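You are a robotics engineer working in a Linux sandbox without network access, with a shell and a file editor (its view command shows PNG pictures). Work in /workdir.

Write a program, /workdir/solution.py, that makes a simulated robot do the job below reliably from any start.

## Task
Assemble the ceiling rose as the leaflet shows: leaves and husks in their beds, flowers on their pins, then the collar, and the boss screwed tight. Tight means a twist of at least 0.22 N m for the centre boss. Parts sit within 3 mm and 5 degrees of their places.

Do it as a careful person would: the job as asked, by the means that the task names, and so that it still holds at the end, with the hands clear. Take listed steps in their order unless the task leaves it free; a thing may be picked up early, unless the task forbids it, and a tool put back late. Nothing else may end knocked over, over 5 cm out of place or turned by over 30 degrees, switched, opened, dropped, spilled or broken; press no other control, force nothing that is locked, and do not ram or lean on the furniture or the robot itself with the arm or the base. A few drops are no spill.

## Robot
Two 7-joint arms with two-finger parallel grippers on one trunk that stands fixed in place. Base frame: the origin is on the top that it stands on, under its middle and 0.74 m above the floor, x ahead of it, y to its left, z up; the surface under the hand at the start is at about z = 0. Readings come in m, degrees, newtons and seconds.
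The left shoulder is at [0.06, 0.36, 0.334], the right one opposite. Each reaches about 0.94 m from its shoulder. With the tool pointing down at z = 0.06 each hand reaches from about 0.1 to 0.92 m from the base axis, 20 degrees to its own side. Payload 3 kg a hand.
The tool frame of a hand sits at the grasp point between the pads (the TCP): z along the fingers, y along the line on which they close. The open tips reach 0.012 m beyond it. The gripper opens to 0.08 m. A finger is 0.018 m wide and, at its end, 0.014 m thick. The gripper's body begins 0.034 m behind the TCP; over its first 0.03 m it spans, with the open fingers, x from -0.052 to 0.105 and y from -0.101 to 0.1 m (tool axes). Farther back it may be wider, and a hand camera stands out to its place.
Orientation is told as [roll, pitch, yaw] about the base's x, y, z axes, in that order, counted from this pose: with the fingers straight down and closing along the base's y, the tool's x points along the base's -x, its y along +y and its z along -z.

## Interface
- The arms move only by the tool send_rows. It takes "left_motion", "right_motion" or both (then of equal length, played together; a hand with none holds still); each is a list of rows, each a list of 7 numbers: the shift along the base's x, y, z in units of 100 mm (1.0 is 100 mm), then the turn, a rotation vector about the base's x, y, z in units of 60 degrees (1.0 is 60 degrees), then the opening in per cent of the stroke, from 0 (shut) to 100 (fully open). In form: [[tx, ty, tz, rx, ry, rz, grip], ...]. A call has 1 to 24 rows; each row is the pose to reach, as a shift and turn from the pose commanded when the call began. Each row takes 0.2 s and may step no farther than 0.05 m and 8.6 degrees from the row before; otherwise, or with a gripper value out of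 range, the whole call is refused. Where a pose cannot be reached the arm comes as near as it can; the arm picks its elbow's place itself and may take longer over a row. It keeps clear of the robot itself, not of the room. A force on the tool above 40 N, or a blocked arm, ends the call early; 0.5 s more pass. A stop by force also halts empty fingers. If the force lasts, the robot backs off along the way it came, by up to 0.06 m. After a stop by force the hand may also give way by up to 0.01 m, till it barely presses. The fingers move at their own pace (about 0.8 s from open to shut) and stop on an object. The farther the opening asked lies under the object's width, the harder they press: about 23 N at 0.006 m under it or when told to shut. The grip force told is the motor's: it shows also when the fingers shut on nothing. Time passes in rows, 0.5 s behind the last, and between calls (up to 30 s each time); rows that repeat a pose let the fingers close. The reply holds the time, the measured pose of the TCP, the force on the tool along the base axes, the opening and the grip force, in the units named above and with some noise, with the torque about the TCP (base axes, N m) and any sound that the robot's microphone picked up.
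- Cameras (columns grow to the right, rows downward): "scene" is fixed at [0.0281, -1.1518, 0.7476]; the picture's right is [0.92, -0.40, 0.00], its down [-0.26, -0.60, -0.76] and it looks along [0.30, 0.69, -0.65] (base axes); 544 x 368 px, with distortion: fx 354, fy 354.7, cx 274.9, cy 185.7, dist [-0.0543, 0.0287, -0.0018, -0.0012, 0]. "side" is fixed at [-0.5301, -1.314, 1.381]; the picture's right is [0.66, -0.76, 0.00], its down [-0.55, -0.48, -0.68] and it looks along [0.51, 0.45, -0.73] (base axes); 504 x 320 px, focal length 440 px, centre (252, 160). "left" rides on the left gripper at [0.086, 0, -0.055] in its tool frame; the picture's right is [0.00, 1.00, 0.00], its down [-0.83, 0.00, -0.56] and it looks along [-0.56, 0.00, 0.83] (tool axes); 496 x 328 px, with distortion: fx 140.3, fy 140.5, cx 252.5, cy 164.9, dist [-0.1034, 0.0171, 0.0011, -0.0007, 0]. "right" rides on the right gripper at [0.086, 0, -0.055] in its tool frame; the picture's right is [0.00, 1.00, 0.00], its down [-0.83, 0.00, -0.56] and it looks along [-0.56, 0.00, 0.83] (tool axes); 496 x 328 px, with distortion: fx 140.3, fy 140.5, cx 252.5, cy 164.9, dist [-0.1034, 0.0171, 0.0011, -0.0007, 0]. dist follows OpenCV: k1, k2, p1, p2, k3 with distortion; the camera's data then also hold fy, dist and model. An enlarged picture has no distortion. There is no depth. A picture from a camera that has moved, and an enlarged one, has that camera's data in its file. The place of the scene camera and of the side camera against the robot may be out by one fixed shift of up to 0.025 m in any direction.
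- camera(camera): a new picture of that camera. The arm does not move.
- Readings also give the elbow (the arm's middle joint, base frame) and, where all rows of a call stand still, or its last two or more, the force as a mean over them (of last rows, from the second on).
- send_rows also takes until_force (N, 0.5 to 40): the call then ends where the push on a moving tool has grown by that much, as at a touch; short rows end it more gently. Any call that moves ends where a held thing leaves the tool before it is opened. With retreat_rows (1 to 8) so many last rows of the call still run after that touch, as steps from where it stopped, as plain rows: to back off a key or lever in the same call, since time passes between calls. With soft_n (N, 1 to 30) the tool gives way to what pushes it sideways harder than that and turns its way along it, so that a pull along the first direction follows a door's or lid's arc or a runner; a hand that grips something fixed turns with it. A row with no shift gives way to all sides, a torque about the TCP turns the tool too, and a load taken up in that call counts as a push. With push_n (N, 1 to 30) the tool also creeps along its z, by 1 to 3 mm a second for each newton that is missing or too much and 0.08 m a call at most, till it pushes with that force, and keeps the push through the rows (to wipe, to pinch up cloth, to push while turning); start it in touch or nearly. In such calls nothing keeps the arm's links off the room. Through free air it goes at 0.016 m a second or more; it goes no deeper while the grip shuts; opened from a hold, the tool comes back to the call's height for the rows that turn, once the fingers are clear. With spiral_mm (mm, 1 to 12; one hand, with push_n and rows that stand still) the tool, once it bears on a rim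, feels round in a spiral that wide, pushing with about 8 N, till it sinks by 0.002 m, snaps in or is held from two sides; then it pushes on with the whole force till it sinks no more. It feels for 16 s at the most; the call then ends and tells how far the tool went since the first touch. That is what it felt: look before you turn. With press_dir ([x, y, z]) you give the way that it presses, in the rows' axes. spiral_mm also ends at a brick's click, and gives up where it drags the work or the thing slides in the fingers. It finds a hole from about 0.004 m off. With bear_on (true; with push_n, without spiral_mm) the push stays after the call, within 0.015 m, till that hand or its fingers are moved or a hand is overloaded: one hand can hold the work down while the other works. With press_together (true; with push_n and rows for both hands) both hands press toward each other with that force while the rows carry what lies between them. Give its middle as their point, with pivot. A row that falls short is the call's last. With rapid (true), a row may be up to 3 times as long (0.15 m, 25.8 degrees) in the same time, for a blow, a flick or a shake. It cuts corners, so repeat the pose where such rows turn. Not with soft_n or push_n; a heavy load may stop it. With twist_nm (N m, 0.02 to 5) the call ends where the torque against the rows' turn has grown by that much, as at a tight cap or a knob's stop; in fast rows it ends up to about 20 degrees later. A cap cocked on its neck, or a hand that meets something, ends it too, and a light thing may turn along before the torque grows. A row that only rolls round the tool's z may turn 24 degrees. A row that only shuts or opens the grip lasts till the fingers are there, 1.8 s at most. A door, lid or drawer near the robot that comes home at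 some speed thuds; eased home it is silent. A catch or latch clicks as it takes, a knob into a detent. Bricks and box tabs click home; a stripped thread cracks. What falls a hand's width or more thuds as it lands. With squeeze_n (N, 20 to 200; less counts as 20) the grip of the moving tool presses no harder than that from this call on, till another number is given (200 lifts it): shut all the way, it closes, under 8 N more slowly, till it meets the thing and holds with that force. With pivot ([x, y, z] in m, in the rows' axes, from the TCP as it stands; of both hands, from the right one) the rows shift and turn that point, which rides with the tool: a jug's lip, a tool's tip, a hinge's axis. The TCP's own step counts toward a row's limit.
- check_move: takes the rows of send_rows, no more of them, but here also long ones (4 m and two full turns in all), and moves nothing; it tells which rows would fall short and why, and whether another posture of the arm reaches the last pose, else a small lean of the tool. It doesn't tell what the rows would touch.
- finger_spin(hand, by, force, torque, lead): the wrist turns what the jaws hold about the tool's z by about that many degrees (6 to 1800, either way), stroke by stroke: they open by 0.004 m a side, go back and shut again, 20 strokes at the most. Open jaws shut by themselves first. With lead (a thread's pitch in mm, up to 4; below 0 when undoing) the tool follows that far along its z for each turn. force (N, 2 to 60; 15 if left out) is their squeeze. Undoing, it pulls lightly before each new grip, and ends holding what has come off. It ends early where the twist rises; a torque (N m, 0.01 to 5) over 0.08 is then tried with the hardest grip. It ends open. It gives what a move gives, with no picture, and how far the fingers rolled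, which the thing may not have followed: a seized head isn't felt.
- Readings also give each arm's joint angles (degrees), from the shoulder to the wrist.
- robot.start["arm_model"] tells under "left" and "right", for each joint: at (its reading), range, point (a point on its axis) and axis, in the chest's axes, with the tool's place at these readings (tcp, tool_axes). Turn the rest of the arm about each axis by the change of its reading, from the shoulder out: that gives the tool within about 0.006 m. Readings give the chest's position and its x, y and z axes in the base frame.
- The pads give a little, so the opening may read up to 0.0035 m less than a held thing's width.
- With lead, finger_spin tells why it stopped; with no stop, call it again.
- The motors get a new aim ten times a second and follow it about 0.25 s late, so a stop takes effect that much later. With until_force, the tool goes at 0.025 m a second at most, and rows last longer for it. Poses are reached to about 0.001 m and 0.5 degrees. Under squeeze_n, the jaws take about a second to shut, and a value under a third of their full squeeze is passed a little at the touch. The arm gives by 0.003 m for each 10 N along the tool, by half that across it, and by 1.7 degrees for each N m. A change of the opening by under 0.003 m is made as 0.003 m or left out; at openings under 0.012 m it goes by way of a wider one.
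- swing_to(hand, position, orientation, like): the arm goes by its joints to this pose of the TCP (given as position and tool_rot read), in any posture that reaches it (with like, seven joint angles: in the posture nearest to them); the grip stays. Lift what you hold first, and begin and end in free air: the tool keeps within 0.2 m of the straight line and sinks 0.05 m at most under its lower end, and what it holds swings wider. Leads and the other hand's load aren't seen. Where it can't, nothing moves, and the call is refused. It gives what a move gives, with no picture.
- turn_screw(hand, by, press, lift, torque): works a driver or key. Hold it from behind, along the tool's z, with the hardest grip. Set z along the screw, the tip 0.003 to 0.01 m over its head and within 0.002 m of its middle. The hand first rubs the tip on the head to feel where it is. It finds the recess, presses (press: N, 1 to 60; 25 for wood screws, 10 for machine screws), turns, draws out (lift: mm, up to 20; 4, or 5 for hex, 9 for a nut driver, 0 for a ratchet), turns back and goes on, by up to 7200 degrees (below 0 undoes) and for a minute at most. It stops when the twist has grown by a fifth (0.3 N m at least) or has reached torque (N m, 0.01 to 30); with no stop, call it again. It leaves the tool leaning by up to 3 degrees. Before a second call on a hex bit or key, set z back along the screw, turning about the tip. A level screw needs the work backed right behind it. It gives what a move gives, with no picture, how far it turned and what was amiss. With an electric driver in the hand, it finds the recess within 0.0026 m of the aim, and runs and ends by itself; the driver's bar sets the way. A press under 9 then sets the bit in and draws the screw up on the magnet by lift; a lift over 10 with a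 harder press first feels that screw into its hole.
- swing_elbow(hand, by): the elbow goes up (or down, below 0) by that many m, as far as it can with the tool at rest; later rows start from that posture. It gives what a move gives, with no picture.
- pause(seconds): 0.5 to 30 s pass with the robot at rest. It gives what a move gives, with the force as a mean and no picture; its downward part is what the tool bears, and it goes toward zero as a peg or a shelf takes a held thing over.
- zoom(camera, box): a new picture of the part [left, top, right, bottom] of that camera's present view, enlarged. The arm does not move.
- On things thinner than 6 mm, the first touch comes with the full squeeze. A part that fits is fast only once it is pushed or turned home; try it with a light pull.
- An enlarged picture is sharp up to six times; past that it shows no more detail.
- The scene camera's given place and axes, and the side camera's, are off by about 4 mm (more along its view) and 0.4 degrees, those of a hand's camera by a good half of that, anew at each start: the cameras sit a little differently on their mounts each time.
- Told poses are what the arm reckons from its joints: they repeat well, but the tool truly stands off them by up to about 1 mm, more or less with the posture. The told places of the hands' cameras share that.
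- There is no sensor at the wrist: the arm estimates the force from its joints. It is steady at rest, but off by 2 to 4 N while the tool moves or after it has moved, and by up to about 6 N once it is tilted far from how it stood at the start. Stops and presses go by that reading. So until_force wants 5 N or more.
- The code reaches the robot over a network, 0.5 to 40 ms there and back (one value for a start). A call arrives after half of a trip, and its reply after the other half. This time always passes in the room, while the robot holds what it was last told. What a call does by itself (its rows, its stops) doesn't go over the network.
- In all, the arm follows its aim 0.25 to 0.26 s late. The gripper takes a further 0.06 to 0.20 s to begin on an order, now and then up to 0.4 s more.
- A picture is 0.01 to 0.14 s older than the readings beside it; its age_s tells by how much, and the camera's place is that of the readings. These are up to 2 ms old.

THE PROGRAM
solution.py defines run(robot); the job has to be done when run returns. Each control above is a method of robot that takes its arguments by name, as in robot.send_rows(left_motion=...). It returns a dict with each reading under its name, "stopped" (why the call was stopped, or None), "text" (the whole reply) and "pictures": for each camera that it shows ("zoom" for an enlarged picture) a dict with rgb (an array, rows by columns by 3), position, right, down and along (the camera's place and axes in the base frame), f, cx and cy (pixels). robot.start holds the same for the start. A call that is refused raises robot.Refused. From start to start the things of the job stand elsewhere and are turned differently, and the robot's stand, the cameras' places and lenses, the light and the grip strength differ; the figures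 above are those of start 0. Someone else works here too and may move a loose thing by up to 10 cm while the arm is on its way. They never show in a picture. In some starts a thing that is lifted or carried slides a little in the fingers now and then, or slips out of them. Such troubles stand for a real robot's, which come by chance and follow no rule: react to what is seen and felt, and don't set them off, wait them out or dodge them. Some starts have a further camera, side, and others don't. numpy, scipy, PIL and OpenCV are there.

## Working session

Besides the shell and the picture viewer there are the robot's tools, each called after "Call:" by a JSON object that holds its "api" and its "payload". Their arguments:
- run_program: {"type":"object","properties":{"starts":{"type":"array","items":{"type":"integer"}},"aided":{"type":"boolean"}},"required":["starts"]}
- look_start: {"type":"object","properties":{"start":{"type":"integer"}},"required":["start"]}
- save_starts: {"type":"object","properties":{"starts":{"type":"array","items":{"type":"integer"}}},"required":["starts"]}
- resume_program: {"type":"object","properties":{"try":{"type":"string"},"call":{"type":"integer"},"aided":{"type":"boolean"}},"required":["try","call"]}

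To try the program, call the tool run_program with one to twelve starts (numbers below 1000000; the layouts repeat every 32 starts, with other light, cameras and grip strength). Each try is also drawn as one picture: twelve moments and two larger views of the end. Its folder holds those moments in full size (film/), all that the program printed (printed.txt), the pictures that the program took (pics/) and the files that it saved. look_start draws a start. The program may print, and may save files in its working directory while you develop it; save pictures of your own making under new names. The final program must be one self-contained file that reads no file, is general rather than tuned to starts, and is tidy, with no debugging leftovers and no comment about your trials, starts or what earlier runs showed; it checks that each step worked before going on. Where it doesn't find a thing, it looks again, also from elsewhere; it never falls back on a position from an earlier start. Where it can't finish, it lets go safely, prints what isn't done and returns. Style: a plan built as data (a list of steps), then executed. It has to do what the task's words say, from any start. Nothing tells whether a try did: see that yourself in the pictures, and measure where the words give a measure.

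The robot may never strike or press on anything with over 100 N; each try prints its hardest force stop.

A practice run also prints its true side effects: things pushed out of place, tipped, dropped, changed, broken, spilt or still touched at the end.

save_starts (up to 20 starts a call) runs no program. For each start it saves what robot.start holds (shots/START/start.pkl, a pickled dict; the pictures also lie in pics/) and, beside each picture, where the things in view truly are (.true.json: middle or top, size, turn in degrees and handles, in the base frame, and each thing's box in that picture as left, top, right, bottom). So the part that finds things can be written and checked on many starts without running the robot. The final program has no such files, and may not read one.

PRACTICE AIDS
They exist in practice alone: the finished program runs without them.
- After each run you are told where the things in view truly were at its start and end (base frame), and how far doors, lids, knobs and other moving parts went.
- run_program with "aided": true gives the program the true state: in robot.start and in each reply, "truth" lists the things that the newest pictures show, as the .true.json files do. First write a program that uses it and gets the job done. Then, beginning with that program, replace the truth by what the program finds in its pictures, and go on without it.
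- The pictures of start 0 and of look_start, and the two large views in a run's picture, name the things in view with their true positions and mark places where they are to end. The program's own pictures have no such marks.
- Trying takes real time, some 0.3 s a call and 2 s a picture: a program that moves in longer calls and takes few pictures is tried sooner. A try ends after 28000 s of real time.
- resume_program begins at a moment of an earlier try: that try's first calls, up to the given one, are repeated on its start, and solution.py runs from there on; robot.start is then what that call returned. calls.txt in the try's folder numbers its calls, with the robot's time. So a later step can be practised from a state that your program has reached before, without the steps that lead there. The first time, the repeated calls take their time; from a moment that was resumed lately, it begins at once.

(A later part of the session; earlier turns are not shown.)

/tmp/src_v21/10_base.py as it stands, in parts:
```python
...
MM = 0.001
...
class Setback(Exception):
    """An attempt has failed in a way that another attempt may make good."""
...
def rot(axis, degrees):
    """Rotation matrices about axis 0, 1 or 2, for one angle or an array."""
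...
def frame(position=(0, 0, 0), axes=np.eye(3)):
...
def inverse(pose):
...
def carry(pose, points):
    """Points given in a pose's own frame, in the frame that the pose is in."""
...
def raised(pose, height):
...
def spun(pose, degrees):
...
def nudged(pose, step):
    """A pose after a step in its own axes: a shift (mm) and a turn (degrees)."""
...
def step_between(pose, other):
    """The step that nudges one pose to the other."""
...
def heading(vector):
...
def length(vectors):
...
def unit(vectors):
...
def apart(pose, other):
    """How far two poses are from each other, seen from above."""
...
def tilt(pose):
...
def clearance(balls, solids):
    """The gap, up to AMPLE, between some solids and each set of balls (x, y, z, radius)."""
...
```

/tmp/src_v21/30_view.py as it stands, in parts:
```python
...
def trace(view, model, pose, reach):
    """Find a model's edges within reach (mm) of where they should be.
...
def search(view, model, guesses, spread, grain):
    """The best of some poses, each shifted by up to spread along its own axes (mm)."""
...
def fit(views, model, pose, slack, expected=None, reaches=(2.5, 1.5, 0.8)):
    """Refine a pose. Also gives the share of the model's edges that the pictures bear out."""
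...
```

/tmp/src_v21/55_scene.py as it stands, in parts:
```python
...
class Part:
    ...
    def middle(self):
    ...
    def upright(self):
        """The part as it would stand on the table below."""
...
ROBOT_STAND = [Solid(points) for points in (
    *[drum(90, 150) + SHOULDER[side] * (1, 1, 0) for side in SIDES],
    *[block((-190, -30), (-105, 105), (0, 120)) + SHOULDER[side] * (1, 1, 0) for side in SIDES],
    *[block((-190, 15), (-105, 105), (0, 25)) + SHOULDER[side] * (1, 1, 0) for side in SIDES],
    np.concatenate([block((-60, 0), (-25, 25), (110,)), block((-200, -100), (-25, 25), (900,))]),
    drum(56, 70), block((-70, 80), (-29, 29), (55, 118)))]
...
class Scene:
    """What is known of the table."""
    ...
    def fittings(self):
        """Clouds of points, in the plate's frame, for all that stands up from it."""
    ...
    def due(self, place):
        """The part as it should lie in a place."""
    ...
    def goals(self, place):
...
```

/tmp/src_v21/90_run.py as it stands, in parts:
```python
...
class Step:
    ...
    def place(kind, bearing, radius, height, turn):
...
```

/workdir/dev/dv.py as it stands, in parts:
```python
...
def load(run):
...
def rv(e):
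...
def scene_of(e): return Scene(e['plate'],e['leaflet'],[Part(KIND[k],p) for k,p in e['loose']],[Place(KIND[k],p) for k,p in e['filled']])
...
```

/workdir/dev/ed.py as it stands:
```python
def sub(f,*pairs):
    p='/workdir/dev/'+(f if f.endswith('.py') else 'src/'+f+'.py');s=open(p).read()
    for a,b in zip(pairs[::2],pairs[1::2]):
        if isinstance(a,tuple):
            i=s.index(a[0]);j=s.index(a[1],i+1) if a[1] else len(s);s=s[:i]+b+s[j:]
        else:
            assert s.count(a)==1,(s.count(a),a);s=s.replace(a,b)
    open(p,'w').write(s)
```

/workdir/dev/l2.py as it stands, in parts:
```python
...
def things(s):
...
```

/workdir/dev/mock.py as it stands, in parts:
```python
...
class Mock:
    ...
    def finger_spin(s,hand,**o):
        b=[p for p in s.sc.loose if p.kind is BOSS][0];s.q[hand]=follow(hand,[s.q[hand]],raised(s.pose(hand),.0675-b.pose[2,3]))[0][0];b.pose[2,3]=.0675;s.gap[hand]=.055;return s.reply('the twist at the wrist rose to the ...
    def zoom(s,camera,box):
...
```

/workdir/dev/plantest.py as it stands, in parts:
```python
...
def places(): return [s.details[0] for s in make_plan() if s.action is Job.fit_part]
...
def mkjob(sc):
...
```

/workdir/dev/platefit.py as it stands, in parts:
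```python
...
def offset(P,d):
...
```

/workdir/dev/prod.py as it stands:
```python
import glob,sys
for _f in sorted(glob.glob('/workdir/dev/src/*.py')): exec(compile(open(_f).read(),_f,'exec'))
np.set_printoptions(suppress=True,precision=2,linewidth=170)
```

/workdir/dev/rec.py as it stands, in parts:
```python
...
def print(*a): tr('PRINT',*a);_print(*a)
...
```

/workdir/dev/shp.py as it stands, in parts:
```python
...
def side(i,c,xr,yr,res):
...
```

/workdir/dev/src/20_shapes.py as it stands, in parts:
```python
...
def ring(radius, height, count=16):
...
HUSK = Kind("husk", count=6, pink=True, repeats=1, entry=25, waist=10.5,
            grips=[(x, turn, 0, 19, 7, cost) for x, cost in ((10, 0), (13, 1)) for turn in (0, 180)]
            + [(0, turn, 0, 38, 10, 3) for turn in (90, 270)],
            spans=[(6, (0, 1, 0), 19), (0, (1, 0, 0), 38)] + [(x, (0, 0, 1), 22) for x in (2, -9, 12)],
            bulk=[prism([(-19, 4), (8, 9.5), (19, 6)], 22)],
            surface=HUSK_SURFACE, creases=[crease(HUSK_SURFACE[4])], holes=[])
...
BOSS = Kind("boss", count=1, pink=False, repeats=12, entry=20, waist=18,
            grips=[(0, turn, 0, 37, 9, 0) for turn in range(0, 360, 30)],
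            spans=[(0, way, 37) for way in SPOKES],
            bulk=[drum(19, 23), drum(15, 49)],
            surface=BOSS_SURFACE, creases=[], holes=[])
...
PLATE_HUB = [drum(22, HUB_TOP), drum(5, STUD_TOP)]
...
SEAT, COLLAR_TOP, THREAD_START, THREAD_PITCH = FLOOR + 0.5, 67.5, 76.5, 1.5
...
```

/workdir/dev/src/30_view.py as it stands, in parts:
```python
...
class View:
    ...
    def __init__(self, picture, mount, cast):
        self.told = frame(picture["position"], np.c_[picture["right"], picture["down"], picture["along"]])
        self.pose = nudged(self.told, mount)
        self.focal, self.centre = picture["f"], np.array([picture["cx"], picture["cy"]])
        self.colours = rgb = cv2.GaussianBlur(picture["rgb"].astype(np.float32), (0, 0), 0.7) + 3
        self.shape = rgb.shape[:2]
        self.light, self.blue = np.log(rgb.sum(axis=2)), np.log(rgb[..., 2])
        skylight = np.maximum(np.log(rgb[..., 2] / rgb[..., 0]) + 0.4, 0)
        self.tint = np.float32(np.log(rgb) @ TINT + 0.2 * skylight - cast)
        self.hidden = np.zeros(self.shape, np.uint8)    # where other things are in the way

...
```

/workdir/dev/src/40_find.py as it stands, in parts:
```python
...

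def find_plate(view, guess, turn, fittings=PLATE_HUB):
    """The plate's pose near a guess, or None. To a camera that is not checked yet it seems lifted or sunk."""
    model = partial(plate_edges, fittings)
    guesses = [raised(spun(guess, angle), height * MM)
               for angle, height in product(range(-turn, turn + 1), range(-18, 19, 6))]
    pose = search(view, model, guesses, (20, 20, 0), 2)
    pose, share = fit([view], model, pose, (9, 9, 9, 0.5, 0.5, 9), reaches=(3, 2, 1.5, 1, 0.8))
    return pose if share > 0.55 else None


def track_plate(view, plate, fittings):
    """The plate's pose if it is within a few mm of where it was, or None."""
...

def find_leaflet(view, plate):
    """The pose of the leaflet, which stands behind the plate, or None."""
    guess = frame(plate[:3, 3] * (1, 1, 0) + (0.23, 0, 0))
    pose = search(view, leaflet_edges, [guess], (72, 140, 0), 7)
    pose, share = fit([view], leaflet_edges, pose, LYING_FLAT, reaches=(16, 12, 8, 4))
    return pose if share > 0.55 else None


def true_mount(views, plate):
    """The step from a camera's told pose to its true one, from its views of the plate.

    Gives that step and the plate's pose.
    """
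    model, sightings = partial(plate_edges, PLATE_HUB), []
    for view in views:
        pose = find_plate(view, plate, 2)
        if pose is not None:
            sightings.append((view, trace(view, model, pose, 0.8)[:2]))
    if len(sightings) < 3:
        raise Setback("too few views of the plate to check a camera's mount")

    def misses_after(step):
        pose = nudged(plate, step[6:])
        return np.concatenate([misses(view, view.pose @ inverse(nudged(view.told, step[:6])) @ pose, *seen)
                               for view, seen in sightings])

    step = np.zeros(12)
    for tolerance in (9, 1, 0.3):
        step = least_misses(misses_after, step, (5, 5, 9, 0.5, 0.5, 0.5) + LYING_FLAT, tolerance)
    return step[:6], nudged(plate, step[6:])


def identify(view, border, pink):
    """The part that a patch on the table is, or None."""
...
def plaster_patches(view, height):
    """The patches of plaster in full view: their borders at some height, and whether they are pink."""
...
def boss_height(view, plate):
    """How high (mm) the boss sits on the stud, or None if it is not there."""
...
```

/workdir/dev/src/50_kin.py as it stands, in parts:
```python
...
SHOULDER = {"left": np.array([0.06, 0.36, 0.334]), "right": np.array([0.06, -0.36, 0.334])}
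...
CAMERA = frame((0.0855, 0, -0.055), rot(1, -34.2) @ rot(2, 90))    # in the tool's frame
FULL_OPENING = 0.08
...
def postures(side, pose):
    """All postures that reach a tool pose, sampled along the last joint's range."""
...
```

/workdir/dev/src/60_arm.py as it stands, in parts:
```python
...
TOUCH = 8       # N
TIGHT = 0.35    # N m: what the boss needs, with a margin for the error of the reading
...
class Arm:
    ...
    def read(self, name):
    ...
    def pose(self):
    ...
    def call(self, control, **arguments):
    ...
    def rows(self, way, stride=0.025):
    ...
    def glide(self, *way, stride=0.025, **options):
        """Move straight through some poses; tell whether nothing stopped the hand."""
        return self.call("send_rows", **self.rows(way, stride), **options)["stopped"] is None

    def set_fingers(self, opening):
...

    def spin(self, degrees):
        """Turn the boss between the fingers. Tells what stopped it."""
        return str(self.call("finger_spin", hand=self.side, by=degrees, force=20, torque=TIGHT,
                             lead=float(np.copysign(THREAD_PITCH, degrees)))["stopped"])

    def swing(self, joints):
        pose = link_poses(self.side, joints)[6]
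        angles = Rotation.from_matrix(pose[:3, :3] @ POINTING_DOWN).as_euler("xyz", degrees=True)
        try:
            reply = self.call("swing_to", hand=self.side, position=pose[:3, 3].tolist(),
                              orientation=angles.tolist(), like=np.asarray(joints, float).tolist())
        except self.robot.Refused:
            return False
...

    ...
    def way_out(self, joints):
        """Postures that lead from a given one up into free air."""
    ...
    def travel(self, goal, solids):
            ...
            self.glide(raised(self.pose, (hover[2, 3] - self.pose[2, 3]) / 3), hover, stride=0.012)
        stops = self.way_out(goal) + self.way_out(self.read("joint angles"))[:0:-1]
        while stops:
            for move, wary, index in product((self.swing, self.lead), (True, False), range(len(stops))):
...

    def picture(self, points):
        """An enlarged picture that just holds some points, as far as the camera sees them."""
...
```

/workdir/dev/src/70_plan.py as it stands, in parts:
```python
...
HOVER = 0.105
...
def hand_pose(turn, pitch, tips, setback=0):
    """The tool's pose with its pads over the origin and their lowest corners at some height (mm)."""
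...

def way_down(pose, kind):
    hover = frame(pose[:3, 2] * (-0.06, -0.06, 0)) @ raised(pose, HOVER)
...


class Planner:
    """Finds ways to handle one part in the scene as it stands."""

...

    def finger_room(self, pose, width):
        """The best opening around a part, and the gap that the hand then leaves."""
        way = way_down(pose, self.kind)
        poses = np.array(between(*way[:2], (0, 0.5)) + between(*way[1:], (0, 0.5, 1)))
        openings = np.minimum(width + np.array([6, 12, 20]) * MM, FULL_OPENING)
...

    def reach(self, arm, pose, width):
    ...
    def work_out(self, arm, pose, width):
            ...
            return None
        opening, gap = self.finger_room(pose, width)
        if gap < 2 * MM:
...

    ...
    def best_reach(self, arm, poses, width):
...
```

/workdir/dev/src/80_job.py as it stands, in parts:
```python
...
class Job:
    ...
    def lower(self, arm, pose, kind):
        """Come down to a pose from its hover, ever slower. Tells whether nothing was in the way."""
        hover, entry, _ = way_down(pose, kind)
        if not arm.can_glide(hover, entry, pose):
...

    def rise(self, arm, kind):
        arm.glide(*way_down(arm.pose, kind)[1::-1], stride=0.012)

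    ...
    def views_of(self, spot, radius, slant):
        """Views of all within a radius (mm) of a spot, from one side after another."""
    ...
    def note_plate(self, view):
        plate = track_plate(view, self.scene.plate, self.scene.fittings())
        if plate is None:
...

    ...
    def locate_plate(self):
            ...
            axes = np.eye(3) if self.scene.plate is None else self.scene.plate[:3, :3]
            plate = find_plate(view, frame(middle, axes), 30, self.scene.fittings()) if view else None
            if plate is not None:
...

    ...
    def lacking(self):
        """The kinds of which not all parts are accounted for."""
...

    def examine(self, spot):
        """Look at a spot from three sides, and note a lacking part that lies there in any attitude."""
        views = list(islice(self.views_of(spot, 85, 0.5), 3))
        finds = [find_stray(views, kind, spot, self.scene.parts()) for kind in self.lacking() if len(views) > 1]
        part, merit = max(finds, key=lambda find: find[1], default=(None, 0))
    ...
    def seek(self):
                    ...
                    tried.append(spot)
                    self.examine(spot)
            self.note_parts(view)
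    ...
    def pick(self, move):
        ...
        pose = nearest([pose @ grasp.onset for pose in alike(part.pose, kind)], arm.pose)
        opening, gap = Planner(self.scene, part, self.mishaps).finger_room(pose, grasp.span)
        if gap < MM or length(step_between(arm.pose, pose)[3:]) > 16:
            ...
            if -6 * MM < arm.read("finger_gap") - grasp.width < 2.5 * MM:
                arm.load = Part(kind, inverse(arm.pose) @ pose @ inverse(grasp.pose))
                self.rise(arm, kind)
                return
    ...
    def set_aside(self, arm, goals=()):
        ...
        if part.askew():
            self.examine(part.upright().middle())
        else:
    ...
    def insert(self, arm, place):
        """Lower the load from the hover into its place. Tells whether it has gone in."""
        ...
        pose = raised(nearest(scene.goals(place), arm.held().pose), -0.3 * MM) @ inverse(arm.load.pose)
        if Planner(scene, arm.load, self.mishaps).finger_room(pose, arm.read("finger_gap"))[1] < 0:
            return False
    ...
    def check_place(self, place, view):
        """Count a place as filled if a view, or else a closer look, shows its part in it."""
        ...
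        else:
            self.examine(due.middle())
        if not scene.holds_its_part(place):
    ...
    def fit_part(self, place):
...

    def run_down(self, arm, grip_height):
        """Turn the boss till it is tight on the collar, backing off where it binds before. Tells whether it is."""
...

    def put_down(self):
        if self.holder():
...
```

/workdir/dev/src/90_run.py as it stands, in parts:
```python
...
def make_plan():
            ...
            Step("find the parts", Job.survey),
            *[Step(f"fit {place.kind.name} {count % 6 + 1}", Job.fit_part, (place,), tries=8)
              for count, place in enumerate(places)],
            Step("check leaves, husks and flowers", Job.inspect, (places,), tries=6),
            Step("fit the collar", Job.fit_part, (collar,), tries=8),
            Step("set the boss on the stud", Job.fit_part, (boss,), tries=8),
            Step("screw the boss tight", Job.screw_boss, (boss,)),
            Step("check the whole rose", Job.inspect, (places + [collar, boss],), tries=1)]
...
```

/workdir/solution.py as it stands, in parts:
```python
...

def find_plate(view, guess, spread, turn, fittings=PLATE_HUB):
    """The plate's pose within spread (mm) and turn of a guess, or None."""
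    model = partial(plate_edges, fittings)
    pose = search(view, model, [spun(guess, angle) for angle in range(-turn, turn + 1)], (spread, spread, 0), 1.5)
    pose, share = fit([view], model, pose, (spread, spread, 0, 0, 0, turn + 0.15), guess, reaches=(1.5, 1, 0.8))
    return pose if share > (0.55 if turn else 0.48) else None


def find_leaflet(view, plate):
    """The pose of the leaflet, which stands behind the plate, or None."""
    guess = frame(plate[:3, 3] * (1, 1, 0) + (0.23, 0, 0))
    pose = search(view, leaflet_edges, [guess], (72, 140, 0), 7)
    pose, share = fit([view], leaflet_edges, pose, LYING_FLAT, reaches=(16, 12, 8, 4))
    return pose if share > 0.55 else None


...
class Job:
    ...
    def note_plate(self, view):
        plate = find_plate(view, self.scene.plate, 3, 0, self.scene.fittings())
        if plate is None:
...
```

View /workdir/view/a.png

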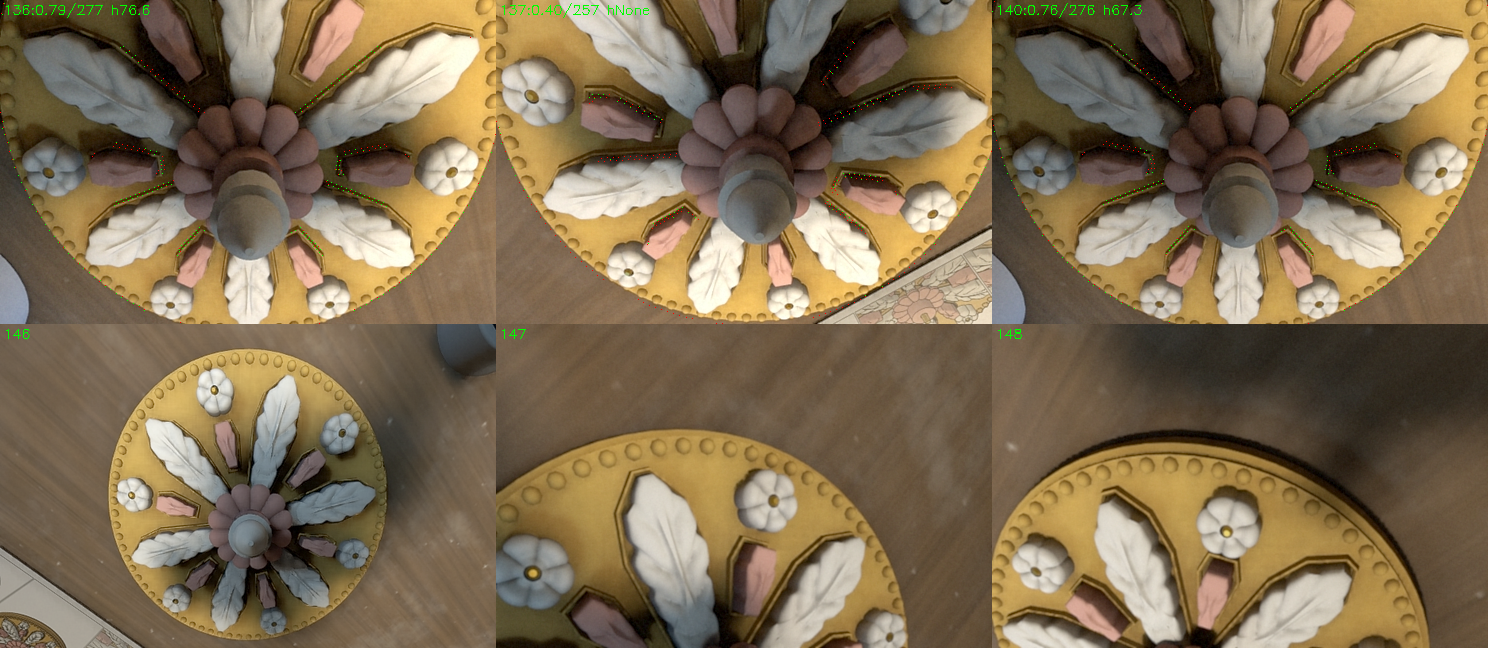

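```bash
cd /workdir/dev; export OMP_NUM_THREADS=1; python - <<'E'
from ed import sub
sub('40_find','product(range(-turn, turn + 1), range(-18, 19, 6))]','product(range(-turn, turn + 1, 2), range(-16, 17, 8))]','(20, 20, 0), 2)','(16, 16, 0), 2)')
E
python - <<'E'
from t33 import *
L=load('022_start32')
for i in (136,137,140,141):
    e=L[i];v=rv(e);sc=scene_of(e);p=find_plate(v,sc.plate,2,sc.fittings());print(i,sc.plate[:2,3]/MM,heading(sc.plate[:,0]),p is not None and step_between(sc.plate,p),np.array(e['q'][e['side']]),step_between(e['tool']@CAMERA,v.told))
L=load('022_start58');print([(k,(p[:3,3]/MM).round()) for k,p in L[-1]['loose']])
for i,e in enumerate(L):
    if i and len(e['loose'])>len(L[i-1]['loose']) and i>24: print(i,L[i-1]['tag'],[(k,(p[:2,3]/MM).round()) for k,p in e['loose'] if all(apart(p,q)>.01 for _,q in L[i-1]['loose'])])
for run in sorted(glob.glob('/workdir/runs/022_*')): print(run[-7:],[(k,(p[:2,3]/MM).round()) for k,p in load(run.split('/')[-1])[-1]['loose']],end='; ')
E
grep -h survey ../runs/022_*/trace.txt | cut -d' ' -f3- | tr '\n' ' '; grep -B3 -A3 "1126s" ../runs/022_start32/trace.txt | cut -c1-200
```

```text
136 [ 350.97 -379.02] 2.600574724647966 [ 0.46 -2.61 -0.01  0.29 -0.31  1.25] [ 66.1  59.2   4.9  45.4  -4.   75.4 -47.8] [ 0.83  0.15 -0.08 -0.01  0.04  0.01]
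137 [ 352.33 -380.14] 2.606613741148787 [-1.24  7.3   0.71  0.02 -0.13 -0.2 ] [67.7 56.   2.7 52.4 -4.8 71.6 31.1] [-0.    0.97  0.4  -0.1  -0.01  0.05]
140 [ 349.21 -373.27] 2.292587225774585 [ 0.95 -0.36  0.55 -0.06 -0.04  0.08] [ 64.9  56.3   6.9  50.7  -6.   73.2 -46.9] [1.08 0.36 0.06 0.06 0.06 0.03]
141 [ 350.11 -373.76] 2.3473695365104676 [ 0.06  0.43  1.41 -0.03 -0.32  0.05] [  54.8   57.6   29.2   48.5  -25.5   77.8 -133.9] [ 0.43 -0.97 -0.95  0.01  0.02 -0.  ]
[('flower', array([ 596., -400.,   -0.]))]
37 look_from<views_of<examine<seek [('leaf', array([366., 169.]))]
57 note_load<set_aside<fit_part<carry_out [('leaf', array([399., 258.]))]
64 note_load<set_aside<fit_part<carry_out [('leaf', array([400., 257.]))]
96 note_load<set_aside<fit_part<carry_out [('husk', array([440., 177.]))]
98 note_load<set_aside<fit_part<carry_out [('husk', array([440., 176.]))]
start10 []; start11 []; start12 []; start23 []; start24 []; start25 []; start28 []; start30 []; start32 []; start33 []; start35 []; start58 [('flower', array([ 596., -400.]))]; survey [6, 6, 6, 1, 1] survey [6, 6, 6, 1, 1] survey [6, 6, 6, 1, 1] survey [6, 6, 6, 1, 1] survey [6, 6, 6, 1, 1] survey [6, 6, 6, 1, 1] survey [6, 6, 6, 1, 1] survey [6, 6, 6, 1, 1] survey [6, 6, 6, 1, 1] survey [6, 6, 6, 1, 1] survey [6, 6, 7, 1, 1] 996s #654  lower True [ 0.2 -0.3 -0.2] F [ 1.5 -0.6  0.6]
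996s #655 finger_spin None ['fingers rolled: 900.0', 'strokes: 7']
1061s #656 finger_spin None ['fingers rolled: 900.0', 'strokes: 7']
1126s #657 finger_spin the twist at the wrist rose to the torque asked for ['fingers rolled: 384.0', 'strokes: 6', 'stopped: the twist at the wrist rose to the torque asked for']
1188s #668 PRINT screw the boss tight: the plate is not where it was
1188s #669 REFUSED swing_to it found no way there; nothing moved [ 10. -55.   0. 100.   0. 110. -45.]
1198s #674  plate p140 [ 0.9 -0.5  0.   0.1]
```

```bash
cd /workdir/dev; export OMP_NUM_THREADS=1; grep -A32 "== collar" ../runs/022_start32/trace.txt | cut -c1-190 | head -27; python - <<'E'
from t33 import *
L=load('022_start32')
for i in range(118,137):
    e=L[i]
    if e['tag'][:4] in('seat','look','scre'):
        v=rv(e);sc=scene_of(e);p=find_plate(v,sc.plate,2,sc.fittings());print(i,e['side'],p is not None and ((p[:3,3]/MM).round(1),round(heading(p[:,0]),1)),np.round(e['q'][e['side']]))
E
python crop.py 022_start58 596 -400 8 70 0 40 6
```

```text
875s #593 == collar right [ 505.5 -909.2] -> [ 350.9 -378.8   41.5] pitch 10   cost 5.6
892s #597  part p126 [ 0. -0.  0.]
901s #602  lower True [ 0.1 -0.4  0.3] F [-0.5  0.1  0.3]
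902s #603  shut 38.0 35.8
910s #608  plate p127 [ 0.7 -0.1  0.  -0. ]
910s #609  load p128 True [ 0.3  0.4  0.5 -0.   0.4  0.1] gap 38.0
914s #613 send_rows stopped in row 7 (right hand): the force on the tool changed by as much as was asked; the comma []
916s #613  lower False [ 1.3  0.1 40.2] F [ 0.7  0.2 -0.8]
916s #614 send_rows None ['the right tool went since the first touch: [-0.0015, 0.0003, -0.0007]']
937s #615  load p129 True [-0.  -0.1 -0.6 -1.4  2.5  7.9] gap 36.9
943s #620  plate p130 [ 0.3  0.2  0.  -0. ]
943s #620  SEATED collar p130 [-0.8  0.9  0.   0.  -0.   0.4] 
943s #620 == boss right [  74.5 -614.6] -> [ 351.8 -378.7   76.5] pitch 20   cost 6.6
949s #623  part p131 [0.4 0.1 0.1]
957s #628  lower True [-0.2 -0.4 -0.5] F [-1.1  1.4  1.4]
959s #629  shut 36.1 36.0
966s #633  plate p132 [-0.6 -0.2  0.   0. ]
966s #634  load p133 True [-0.4  0.5  0.6  1.7 -0.2 -4.6] gap 36.1
971s #638 send_rows stopped in row 9 (right hand): the force on the tool changed by as much as was asked; the comma []
973s #638  lower False [-0.1  0.   0.5] F [-2.   1.9  1.1]
973s #639  load p134 True [-0.4  0.1  0.5  0.3  0.1 -1. ] gap 36.1
979s #643  plate p135 [-0.2 -0.1  0.   0. ]
979s #643  SEATED boss p135 [ 0.2  0.3  0.   0.  -0.  -8.5] 
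979s #644 REFUSED swing_to it found no way there; nothing moved [ 10. -55.   0. 100.   0. 110. -45.]
988s #649  plate p136 [ 1.3 -1.2  0.   0. ]
996s #654  lower True [ 0.2 -0.3 -0.2] F [ 1.5 -0.6  0.6]
996s #655 finger_spin None ['fingers rolled: 900.0', 'strokes: 7']
118 right (array([ 351.3, -377.6,    1.6]), np.float64(4.1)) [ -7.  -3.  -4. 155.  -0.  28. -12.]
121 right (array([ 351.1, -377.5,    2.1]), np.float64(4.2)) [ -9.  -3.  -2. 155.  -0.  27. -19.]
122 right False [ -5. -25.  -2. 157.   1.  61.  -8.]
123 right (array([ 351.8, -379. ,    0.9]), np.float64(2.9)) [-15. -13.  -4. 154.  17.  40. -34.]
124 right (array([ 351.8, -379.2,    0.3]), np.float64(2.5)) [ 12.  14.  -4. 123. -21.  71.  25.]
125 right (array([ 350.1, -378.5,   -0.5]), np.float64(2.6)) [  -6.   -5.   -5.  143.   -1.   50. -146.]
127 right (array([ 351.4, -378.9,    0.6]), np.float64(2.6)) [ -5. -21.   2. 166.  -0.  44.  -5.]
130 right (array([ 351.3, -378.7,    1.1]), np.float64(2.6)) [ -3. -23.   1. 168.  -2.  43. -11.]
132 right (array([ 350.9, -378.8,    0.6]), np.float64(2.7)) [ 10. -18. -13. 156.  -6.  62.  -0.]
135 right (array([ 351.1, -378.8,    0.4]), np.float64(0.9)) [  9. -18. -12. 156.  -5.  62.   3.]
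136 left (array([ 351.6, -381.6,   -0. ]), np.float64(3.9)) [ 66.  59.   5.  45.  -4.  75. -48.]
```

View /workdir/view/a.png

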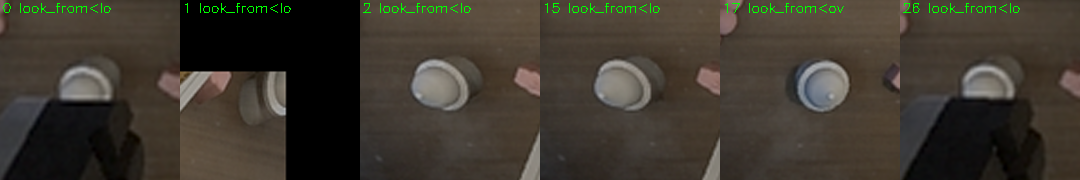

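```bash
cd /workdir/dev; export OMP_NUM_THREADS=1; python - <<'E'
from t33 import *
for run in sorted(glob.glob('/workdir/runs/022_*')):
    L=load(run.split('/')[-1]);E=[e for e in L if e['tag'].startswith('screw_boss')]
    if E: print(run[-7:],E[0]['side'],np.round(E[0]['q'][E[0]['side']]),[((b['tool']-a['tool'])[:3,3]/MM).round(1) for a,b in zip(E[::2],E[1::2])],round(180-tilt(E[1]['tool']),1))
L=load('022_start58')
for i in range(15,26):
    e=L[i]
    if 'overviews' not in e['tag']: continue
    v=rv(e)
    for b,pink in plaster_patches(v,.012):
        if length(b.mean(0)-(.596,-.4))<.03:
            p=identify(v,b,pink);print(i,v.pose[:3,3]/MM//1,np.round(cv2.minAreaRect(b/MM)[1]),p and (p.kind.name,p.pose[:2,3]/MM,trace(v,partial(part_edges,p.kind),p.pose,.8)[2]))
E
grep -B3 -E "does not reach down" ../runs/022_start{24,28,35}/trace.txt | grep -E "==|aside" | cut -d/ -f3- | cut -c1-150;  grep -B7 -E "escaped" ../runs/022_start{25,35}/trace.txt | cut -d/ -f4- | cut -c10-150
```

```text
start11 right [ 110.   82. -111.  170.   68.   86. -188.] [array([ 1.7,  0.3, -9.9])] 1.6
start23 right [ 43.   4.  12. 136.  -1.  41. -35.] [array([ -0.6,   0.2, -10.9])] 1.6
start24 right [ 50.   8.   9. 129.  -2.  43. -58.] [array([  0.2,  -1.6, -10.6])] 0.4
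start25 right [ 38.   5.  21. 134.  -3.  42. -55.] [array([  1.4,  -0.3, -10.1])] 1.2
start28 left [ 47.  11.  14. 126.  -4.  43. -56.] [array([-0.2,  2.6, -6.6])] 1.6
start30 right [ 52.   1.  14. 138.  -0.  40. -55.] [array([-0.2, -0.4, -9.2])] 0.8
start32 left [ 66.  59.   5.  45.  -4.  75. -48.] [array([-4.9,  6.3, -9.2]), array([ 0.7, -0.7, 32. ]), array([-1.1,  0.5, -0.6])] 2.3
start33 right [-54. -57.  56. 172.  51.  62. -77.] [array([  0.1,   1.6, -10.4])] 1.0
start35 right [ 47.   1.  10. 138.  -1.  40. -36.] [array([ -0.1,   1.6, -10.2])] 0.6
start58 left [ 44.  -5.  15. 146.   2.  39. -63.] [array([ -1. ,   0.4, -11.3])] 0.9
17 [ 458. -516.  498.] [39. 40.] ('boss', array([ 589.37, -393.79]), np.float64(0.816))
18 [ 458. -215.  498.] [25. 39.] ('flower', array([ 595.81, -400.29]), np.float64(0.7022900763358778))
022_start24/trace.txt-780s #521 == flower left [ 171.2 -360.1] -> [440. -98.   0.] pitch -30   cost 19.8
022_start24/trace.txt-795s #527 == flower right [ 169.5 -361.2] -> [440. -98.   0.] pitch 60   cost 23.2
022_start24/trace.txt-827s #541 == flower right [ 169.6 -362.1] -> [440. -98.   0.] pitch 60   cost 24.1
022_start28/trace.txt-706s #468 == flower left [  98.1 -242.4] -> [389.4 -13.1  21.5] pitch -30   cost 14.0
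-890s #591  load p122 True [ 0.2 -0.3  0.3  0.   0.1  0.3] gap 31.099999999999998
-895s #595  plate p123 [-0.1  0.2  0.  -0.1]
-895s #595  SEATED flower p123 [ 0.3 -0.4  0.  -0.   0.   0. ] 
-895s #595 == flower left [ 513.9 -256.9] -> [451.   65.4  21.5] pitch 0   cost 5.7
-902s #598  part p124 [-0.2 -0.4 -0.2]
-910s #603  lower True [0.2 0.  0.1] F [ 0.1 -2.5  0.5]
-911s #604  shut 0.0 16.7
:915s #606 PRINT fit flower 6: a flower has escaped the fingers

-1072s #712 send_rows None ['head pan, tilt: [6.9, 64.2]']
-1074s #713 send_rows None ["left hand out of reach, approached as far as the arm can: row 2 (row 2: the arm would meet the robot's body; sho
-1075s #713  lower True [ 0.4 -0.5 24.8] F [-3.1  0.4 -0.1]
-1075s #714 send_rows None ['head pan, tilt: [6.9, 64.2]']
-1076s #714  shut 0.0 34.8
-1076s #715 send_rows None ['head pan, tilt: [6.9, 64.2]']
-1077s #716 send_rows None ['head pan, tilt: [6.9, 64.2]']
:1080s #716 PRINT fit flower 6: a flower has escaped the fingers
```

```bash
cd /workdir/runs; grep -E -B4 "slipped" 022_start{10,28,58}/trace.txt | grep -v -E " part p| plate p" | cut -c10-11,22-135; echo; awk '/p9[2-8] /||/aside/||(/== husk/)' 022_start58/trace.txt | cut -c1-130 | tail -16
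```

```text
10-206s #140  lower True [ 0.   0.1 -0.3] F [ 1.3  0.  -1.2]
10-208s #141  shut 36.7 23.6
10-208s #142 send_rows stopped in row 10 (right hand): the held thing left the tool; the commanded pose is now the m
10:211s #143 PRINT fit leaf 3: a leaf has slipped out of the fingers

10-252s #164  lower True [-0.4 -0.1  0.5] F [ 0.3 -1.4 -0.7]
10-253s #165  shut 36.7 23.7
10-253s #166 send_rows stopped in row 11 (right hand): the held thing left the tool; the commanded pose is now the m
10:256s #167 PRINT fit leaf 3: a leaf has slipped out of the fingers

10-693s #443  load p90 True [ 1.4 -0.   0.1 -0.4 -2.5  0.5] gap 37.0
10-696s #445  load p91 True [ 0.8  0.4 -0.2  0.1 -0.6 -0.1] gap 37.0
10-696s #445  aside [ 405.2 -168.9   23.1] tool tilt 49 part tilt 0 cost 1.0
10-703s #451 send_rows stopped in row 7 (right hand): the held thing left the tool; the commanded pose is now the me
10:706s #452 PRINT fit husk 5: a husk has slipped out of the fingers

28-313s #214  lower True [-0.  -0.4  0. ] F [-0.4  1.5  1.9]
28-314s #215  shut 37.0 33.2
28-314s #216 send_rows stopped in row 6 (left hand): the held thing left the tool; the commanded pose is now the mea
28:316s #217 PRINT fit leaf 6: a leaf has slipped out of the fingers

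58-193s #135  lower True [ 0.5  0.2 -0.3] F [ 0.  -1.   0.2]
58-194s #136  shut 36.7 40.8
58-194s #137 send_rows stopped in row 11 (right hand): the held thing left the tool; the commanded pose is now the m
58:198s #138 PRINT fit leaf 2: a leaf has slipped out of the fingers

558s #369 == husk right [ 263.1 -397.8] -> [255.2  44.   21.5] pitch 42   cost 10.1
595s #392 == husk right [ 254.1 -481.1] -> [215.6 -24.3  21.5] pitch 42   cost 10.4
630s #415 == husk right [ 486.1 -418. ] -> [255.5 -92.7  21.5] pitch 10   cost 6.7
657s #434  load p92 True [-0.5 -0.   0.1  0.1  0.1 -0.3] gap 17.8
662s #438  plate p93 [-0.1  0.   0.  -0. ]
662s #438  SEATED husk p93 [ 0.3  0.3 -0.   0.  -0.   0.5] 
662s #438 == husk right [ 142.6 -472.6] -> [440.  176.1   0. ] pitch 52   cost 10.6
666s #441  part p94 [0.7 1.4 0.2]
679s #449  load p95 True [ 0.1  0.   0.1  0.1  1.3 -0.1] gap 17.5
679s #449  aside [443.5 169.5  21.3] tool tilt 51 part tilt 0 cost 2.5
698s #459 == husk right [439.8 176.6] -> [334.4 -92.5  21.5] pitch 0   cost 5.4
701s #462  part p96 [-0.4  0.  -0.8]
713s #470  load p97 True [-0.2 -0.6 -0.6 -0.   0.1 -0.2] gap 17.8
713s #470  aside [444.8 167.3  18. ] tool tilt 0 part tilt 0 cost 1.0
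727s #479 == husk right [440.2 176.1] -> [334.4 -92.5  21.5] pitch 0   cost 5.4
728s #482  part p98 [ 0.9  0.2 -0. ]
```

```bash
cd /workdir/dev; export OMP_NUM_THREADS=1; sed -n '/#459 ==/,/#500/p' ../runs/022_start58/trace.txt | cut -c1-120 | head -14; python - <<'E'
from plantest import *
L=load('022_start58');e=L[97];sc=scene_of(e);job=mkjob(sc);arm=job.arms[1];ld=Part(HUSK,e['load'][1])
pl=min(places(),key=lambda p:length(sc.due(p).pose[:2,3]-(.3344,-.0925)));P=Planner(sc,ld,[]);T=(sc.goals(pl)@inverse(ld.pose))[0]
print(P.finger_room(T,e['gap']+MM),len(postures('right',T)),P.reach(arm,T,e['gap']+MM) and P.reach(arm,T,e['gap']+MM).cost,e['gap'],inverse(ld.pose)[:3]*(1,1,1,1000))
E
```

```text
698s #459 == husk right [439.8 176.6] -> [334.4 -92.5  21.5] pitch 0   cost 5.4
701s #462  part p96 [-0.4  0.  -0.8]
709s #467  lower True [-0.1  0.4  0.4] F [-0.7  0.5 -0.5]
710s #468  shut 17.8 41.2
713s #470  load p97 True [-0.2 -0.6 -0.6 -0.   0.1 -0.2] gap 17.8
713s #470  aside [444.8 167.3  18. ] tool tilt 0 part tilt 0 cost 1.0
722s #476  lower True [ 0.3 -0.   0.1] F [0.9 0.6 1.2]
727s #479 == husk right [440.2 176.1] -> [334.4 -92.5  21.5] pitch 0   cost 5.4
728s #482  part p98 [ 0.9  0.2 -0. ]
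737s #487  lower True [ 0.4 -0.1 -0.1] F [ 0.3 -0.4  2.2]
738s #488  shut 17.8 41.1
744s #492  plate p99 [-0.8  0.5  0.   0. ]
744s #493  load p100 True [-1.  -0.5 -0.3  0.   0.2  0.6] gap 17.8
748s #497 send_rows stopped in row 12 (right hand): the force on the tool changed by as much as was asked; the comm []
(np.float64(0.024800000000000003), np.float64(0.0018356650141773193)) 85 None 0.0178 [[ 1.    0.    0.    9.79]
 [ 0.   -1.    0.01  0.42]
 [ 0.   -0.01 -1.   18.6 ]]
```

```bash
cd /workdir/dev; export OMP_NUM_THREADS=1; grep -l "rolled" ../runs/*/printed.txt *.py | head -5; grep -h -i "dict_keys\|'fingers" ../runs/00*/printed.txt | head -2 | cut -c1-600; python - <<'E'
from ed import sub
sub('40_find',('def find_plate(','def find_leaflet'),'''def find_plate(view, guess, spread, turn, fittings=PLATE_HUB):
    """The plate's pose within spread (mm) and turn of a guess, or None.

    To a camera whose mount is not checked yet, the plate may seem lifted or sunk.
    """
    model, lift = partial(plate_edges, fittings), 0 if view.checked else 16
    guesses = [raised(spun(guess, angle), height * MM)
               for angle, height in product(range(-turn, turn + 1), range(-lift, lift + 1, 8))]
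    pose, share = fit([view], model, search(view, model, guesses, (spread, spread, 0), 1.5),
                      (spread, spread, lift, lift / 30, lift / 30, turn + 0.15), guess,
                      reaches=(3, 2, 1.5, 1, 0.8) if lift else (1.5, 1, 0.8))
    return pose if share > (0.55 if turn else 0.48) else None


''','find_plate(view, plate, 2)','find_plate(view, plate, 15, 2)')
sub('30_view','''        self.pose = nudged(self.told, mount)
''','''        self.pose, self.checked = nudged(self.told, mount), mount.any()
''')
sub('80_job','track_plate(view, self.scene.plate, self.scene.fittings())','find_plate(view, self.scene.plate, 3, 0, self.scene.fittings())',
'frame(middle, axes), 30, self','frame(middle, axes), 15, 30, self',
'way_down(pose, kind)','way_down(arm, pose, kind)','way_down(arm.pose, kind)','way_down(arm, arm.pose, kind)',
'''                arm.load = Part(kind, inverse(arm.pose) @ pose @ inverse(grasp.pose))
''','''                miss = step_between(pose, arm.pose) * (1, 0, 1, 0, 1, 0)
                arm.load = Part(kind, inverse(nudged(grasp.pose, miss)))
''',
'''    def examine(self, spot):
        """Look at a spot from three sides, and note a lacking part that lies there in any attitude."""''',
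'''    def examine(self, spot, kinds):
        """Look at a spot from three sides, and note a part of some kinds that lies there in any attitude."""''',
'for kind in self.lacking() if len(views) > 1]','for kind in kinds if len(views) > 1]',
'self.examine(spot)','self.examine(spot, self.lacking())',
'self.examine(part.upright().middle())','self.examine(part.upright().middle(), [part.kind])',
'self.examine(due.middle())','self.examine(due.middle(), [due.kind])',
('    def run_down(self','    def put_down'),'''    def note_boss(self, arm, place):
        """Measure from the hover how far (mm) the boss still is from the collar."""
        view = arm.picture(carry(self.scene.due(place).pose, ring(85, 0)))
        for view in chain([view], islice(self.views_of(self.scene.due(place).middle(), 85, 0.6), 3)):
            self.note_plate(view)
            height = boss_height(view, self.scene.plate)
            if height:
                place.offset[2, 3] = height * MM
                return height - COLLAR_TOP
        self.check_place(place, view)
        raise Setback("the boss's height is not to be seen")

    def run_down(self, arm, rest):
        """Turn the boss down by rest (mm), backing off where it binds too soon. Tells whether it is tight."""
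        home = raised(arm.pose, -rest * MM)
        for _ in range(16):
            advance, stop = arm.spin(540)
            rest -= advance
            if "twist" in stop and rest > 3:
                rest -= arm.spin(-360)[0]
            elif stop or rest < -3:
                return "twist" in stop
            arm.glide(spun(home, step_between(home, arm.pose)[5]) @ frame((0, 0, -rest * MM)), until_force=TOUCH)
        return False

    def screw_boss(self, place):
        """Run the boss down its thread and tighten it."""
        self.fit_part(place)
        scene, boss = self.scene, self.scene.due(place)
        others = [other for other in scene.filled if other is not place]
        planner = Planner(replace(scene, filled=others), boss, self.mishaps)
        reaches = {arm: planner.best_reach(arm, scene.goals(place) @ hand_pose(0, 0, 9), 37 * MM) for arm in self.arms}
        arm = min(filter(reaches.get, self.arms), key=lambda arm: reaches[arm].cost, default=None)
        if not arm:
            raise Setback("no hand reaches the boss from above")
        self.hover(arm, reaches[arm])
        rest = self.note_boss(arm, place)
        self.hover(arm, reaches[arm])
        grip = scene.due(place).pose @ inverse(boss.pose) @ reaches[arm].way[-1]
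        arm.set_fingers(reaches[arm].opening)
        tight = self.lower(arm, grip, BOSS) and self.run_down(arm, rest)
        arm.set_fingers(reaches[arm].opening)
        self.rise(arm, BOSS)
        arm.set_fingers(FULL_OPENING)
        if self.note_boss(arm, place) > 2.5 or not tight:
            self.mishaps.append((arm.side, grip))
            raise Setback("the boss is not tight on the collar")

''')
sub('60_arm',('    def spin(self','    def swing('),'''    def spin(self, degrees):
        """Turn the boss between the fingers. Gives its way along the thread (mm) and what stopped it."""
        reply = self.call("finger_spin", hand=self.side, by=degrees, force=20, torque=TIGHT,
                          lead=float(np.copysign(THREAD_PITCH, degrees)))
        return float(reply["fingers rolled"]) / 360 * THREAD_PITCH, reply["stopped"] or ""

''','''        """Move straight through some poses; tell whether nothing stopped the hand."""
        return self.call("send_rows", **self.rows(way, stride), **options)["stopped"] is None
''','''        """Move straight through some poses; tell whether the hand has gone all the way."""
        reply = self.call("send_rows", **self.rows(way, stride), **options)
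        return reply["stopped"] is None and all(length((pose - self.pose)[:3, 3]) < 5 * MM for pose in way[-1:])
''','''        stops = self.way_out(goal) + self.way_out(self.read("joint angles"))[:0:-1]
        while stops:''','''        stops = self.way_out(goal) + self.way_out(self.read("joint angles"))[:0:-1]
        while stops and abs(goal - self.read("joint angles")).max() > 2:''')
sub('70_plan',('def way_down(','class Planner'),'''def way_down(arm, pose, kind):
    """The poses by which a tool comes down. The first is the hover, in easy reach of the arm."""
    outward = (pose[:3, 3] - SHOULDER[arm.side]) * (1, 1, 0)
    wrist = length(outward) - 0.25 * pose[:3, 2] @ unit(outward)
    ease = np.clip(np.clip(wrist, 0.3, 0.78) - wrist, -0.035, 0.035)
    hover = frame(pose[:3, 2] * (-0.06, -0.06, 0) + ease * unit(outward)) @ raised(pose, HOVER)
    return [hover, raised(pose, kind.entry * MM), pose]


''','def finger_room(self, pose, width):','def finger_room(self, arm, pose, width):',
'''        way = way_down(pose, self.kind)
        poses =''','''        way = way_down(arm, pose, self.kind)
        poses =''','''        way = way_down(pose, self.kind)
        path,''','''        way = way_down(arm, pose, self.kind)
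        path,''','self.finger_room(pose, width)','self.finger_room(arm, pose, width)')
sub('80_job','.finger_room(pose, grasp.span)','.finger_room(arm, pose, grasp.span)','.finger_room(pose, arm.read','.finger_room(arm, pose, arm.read')
sub('90_run','(place,), tries=8','(place,), tries=12','(collar,), tries=8','(collar,), tries=12','(boss,), tries=8','(boss,), tries=12','(places,), tries=6','(places,), tries=12','Job.screw_boss, (boss,))','Job.screw_boss, (boss,), tries=6)')
sub('mock.py',"s.gap[hand]=.055;return s.reply('the twist at the wrist rose to the torque asked for')","s.gap[hand]=.055;return s.reply('the twist at the wrist rose to the torque asked for')|{'fingers rolled':2160}")
E
cat > t34.py <<'E'
# map of plate places from which the boss / every place can be reached
from plantest import *
PL=places()
for y in list(range(-520,-239,20))+[-100,0,100,200,240,280,300]:
    row=''
    for x in range(200,441,20):
        sc=Scene(frame((x*MM,y*MM,0),rot(2,30*(x//20%2))),frame((max(.52,(x+160)*MM),y*MM,0)),[],PL[:-1])
        if clearance(np.array([[x*MM,y*MM,.02,.156]]),ROBOT_STAND)<0: row+='   . ';continue
        job=mkjob(sc);P=Planner(sc,sc.due(PL[-1]),[]);R=[(r.cost,a.side) for a in job.arms if (r:=P.best_reach(a,sc.goals(PL[-1])@hand_pose(0,0,9),.037))]
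        row+=f' {min(R)[1][0]}{min(R)[0]:<3.0f}' if R else '  XX '
    print(f'{y:5}',row,flush=True)
E
python t34.py
```

```text
 -520    .    .    .   XX  r10  r7   r6   r3   r2   r3   r2   r1   r1  
 -500    .    .    .    .   XX  r8   r7   r4   r3   r2   r2   r1   r1  
 -480    .    .    .    .   XX  r11  r7   r6   r3   r2   r2   r1   r1  
 -460    .    .    .    .    .   XX  r8   r7   r4   r2   r2   r1   r1  
 -440    .    .    .    .    .   XX  r10  r7   r5   r3   r2   r2   r1  
 -420    .    .    .    .    .   XX  r13  r7   r6   r3   r2   r2   r1  
 -400    .    .    .    .    .    .   XX  r8   r6   r3   r2   r2   r1  
 -380    .    .    .    .    .    .  l2   l2   l3   r3   r2   r2   r1  
 -360    .    .    .    .    .    .  l2   l2   l2   l2   r2   r2   r1  
 -340    .    .    .    .    .    .  l1   l1   l1   l2   l2   l2   r1  
 -320    .    .    .    .    .    .  l1   l1   l1   l1   l1   l2   r1  
 -300    .    .    .    .    .  l1   l1   l1   l1   l1   l1   l1   r1  
 -280    .    .    .    .    .  l1   l1   l1   l1   l1   l1   l1   l1  
 -260    .    .    .    .    .  l1   l1   l1   l1   l1   l1   l1   l1  
 -240    .    .    .    .  l1   l1   l1   l1   l1   l1   l1   l1   l1  
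 -100    .    .  l1   l1   l1   l1   l1   l1   l1   l1   l1   l1   l1  
    0    .    .  r1   l1   r1   l1   l1   r1   l1   r1   l1   l1   l1  
  100    .    .  r1   r1   r1   r1   r1   r1   r1   r1   r1   r1   r1  
  200    .    .    .  r1   r1   r1   r1   r1   r1   r1   r1   r1   r1  
  240    .    .    .    .  r1   r1   r1   r1   r1   r1   r1   r1   r1  
  280    .    .    .    .    .  r1   r1   r1   r1   r1   r1   r1   r1  
  300    .    .    .    .    .  r1   r1   r1   r1   r1   r1   r1   l1  
```

```bash
cd /workdir; export OMP_NUM_THREADS=1; python - <<'E'
import sys,pickle,os;sys.path.insert(0,'dev')
import numpy as np
s=pickle.load(open('shots/0/start.pkl','rb'));m=s['arm_model']['right'];print([j['range'] for j in m['joints']] if 'joints' in m else m.keys())
from l2 import things
out=[]
for k in sorted(map(int,os.listdir('shots'))):
    c=[t for t in things(k) if 'backplate' in t['name']][0]['centre'];r=np.hypot(c[0]-.06,c[1]+.36)
    if r<.31: out.append(f'{k}:({c[0]*1000:.0f},{c[1]*1000:.0f}) r{r*1000:.0f}')
print(*out)
E
cd dev; python - <<'E'
from plantest import *
import prod
np.set_printoptions(precision=0)
PL=places()
for x in (310,315,320,325):
    sc=Scene(frame((x*MM,-.41,0)),frame((.52,-.41,0)),[],PL[:-1]);job=mkjob(sc);P=Planner(sc,sc.due(PL[-1]),[]);T=sc.goals(PL[-1])[2]@hand_pose(0,0,9)
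    for a in job.arms:
      for lean in (0,2,4):
        o=unit((T[:3,3]-SHOULDER[a.side])*(1,1,0))*(1 if a.side=='right' else -1);U=T.copy();U[:3,:3]=Rotation.from_rotvec(np.cross((0,0,1),o)*lean,degrees=True).as_matrix()@T[:3,:3]
        Q=postures(a.side,U);r=P.reach(a,U,.037);print(x,a.side[0],lean,len(Q) and (Q[:,3].min().round(),Q[:,3].max().round())[a.side=='left'],r and round(r.cost),end=' | ')
    print()
E
```

```text
dict_keys(['at', 'range', 'point', 'axis', 'slides', 'tcp', 'tool_axes'])
0:(334,-403) r277 1:(333,-406) r277 4:(345,-339) r286 7:(332,-335) r273 10:(321,-410) r266 11:(324,-420) r271 14:(332,-398) r275 16:(322,-225) r295 18:(298,-234) r269 29:(289,-219) r269 32:(334,-403) r277 33:(334,-406) r278 64:(334,-403) r277 65:(334,-406) r278
310 l 0 0 None | 310 l 2 0 None | 310 l 4 43.0 11 | 310 r 0 0 None | 310 r 2 0 None | 310 r 4 172.0 16 | 
315 l 0 0 None | 315 l 2 0 None | 315 l 4 41.0 9 | 315 r 0 0 None | 315 r 2 172.0 17 | 315 r 4 171.0 13 | 
320 l 0 0 None | 320 l 2 0 None | 320 l 4 0 None | 320 r 0 0 None | 320 r 2 171.0 11 | 320 r 4 170.0 8 | 
325 l 0 0 None | 325 l 2 0 None | 325 l 4 0 None | 325 r 0 171.0 14 | 325 r 2 170.0 10 | 325 r 4 169.0 9 | 
```

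```bash
cd /workdir; export OMP_NUM_THREADS=1; python - <<'E'
import pickle,glob,numpy as np
s=pickle.load(open('shots/0/start.pkl','rb'));print(np.round(s['arm_model']['right']['range'],1).tolist())
Q=np.array([e['q'][e['side']] for f in glob.glob('runs/02[12]_start1[014]/log.pkl')+glob.glob('runs/022_start3[23]/log.pkl') for e in pickle.load(open(f,'rb'))]);print(Q.min(0),Q.max(0),np.sort(Q[:,3])[-10:])
E
grep -A8 "SEATED boss" runs/022_start{11,33}/trace.txt | cut -c14-150 | grep -E "spin|lower|REFUSED"
```

```text
[[-164.0, 164.0], [-99.0, 99.0], [-164.0, 164.0], [6.0, 174.0], [-164.0, 164.0], [-33.0, 179.0], [-209.0, 119.0]]
[ -89.1  -71.9 -120.8   41.5 -104.9    1.4 -203.9] [122.8  86.2  69.5 173.   99.9 108.6 111.6] [171.1 171.2 171.2 171.5 171.8 172.6 172.6 172.6 172.9 173. ]
t11/trace.txt-879s #590  lower True [-0.1  0.7  0.6] F [ 0.7 -1.3  1.3]
t11/trace.txt-879s #591 finger_spin None ['fingers rolled: 900.0', 'strokes: 6']
t11/trace.txt-934s #592 finger_spin None ['fingers rolled: 900.0', 'strokes: 7']
t11/trace.txt-998s #593 finger_spin the twist at the wrist rose to the torque asked for ['fingers rolled: 361.0', 'strokes: 5', 'stopped:
t11/trace.txt-1055s #603 REFUSED swing_to it found no way there; nothing moved [ 10. -55.   0. 100.   0. 110. -45.]
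t33/trace.txt-846s #560  lower True [ 0.3 -0.3 -0.1] F [-1.5  0.9  1.4]
t33/trace.txt-846s #561 finger_spin None ['fingers rolled: 900.0', 'strokes: 6']
t33/trace.txt-901s #562 finger_spin None ['fingers rolled: 900.0', 'strokes: 6']
t33/trace.txt-966s #563 finger_spin the twist at the wrist rose to the torque asked for ['fingers rolled: 364.0', 'strokes: 5', 'stopped:
t33/trace.txt-1024s #572 REFUSED swing_to it found no way there; nothing moved [ 10. -55.   0. 100.   0. 110. -45.]
```

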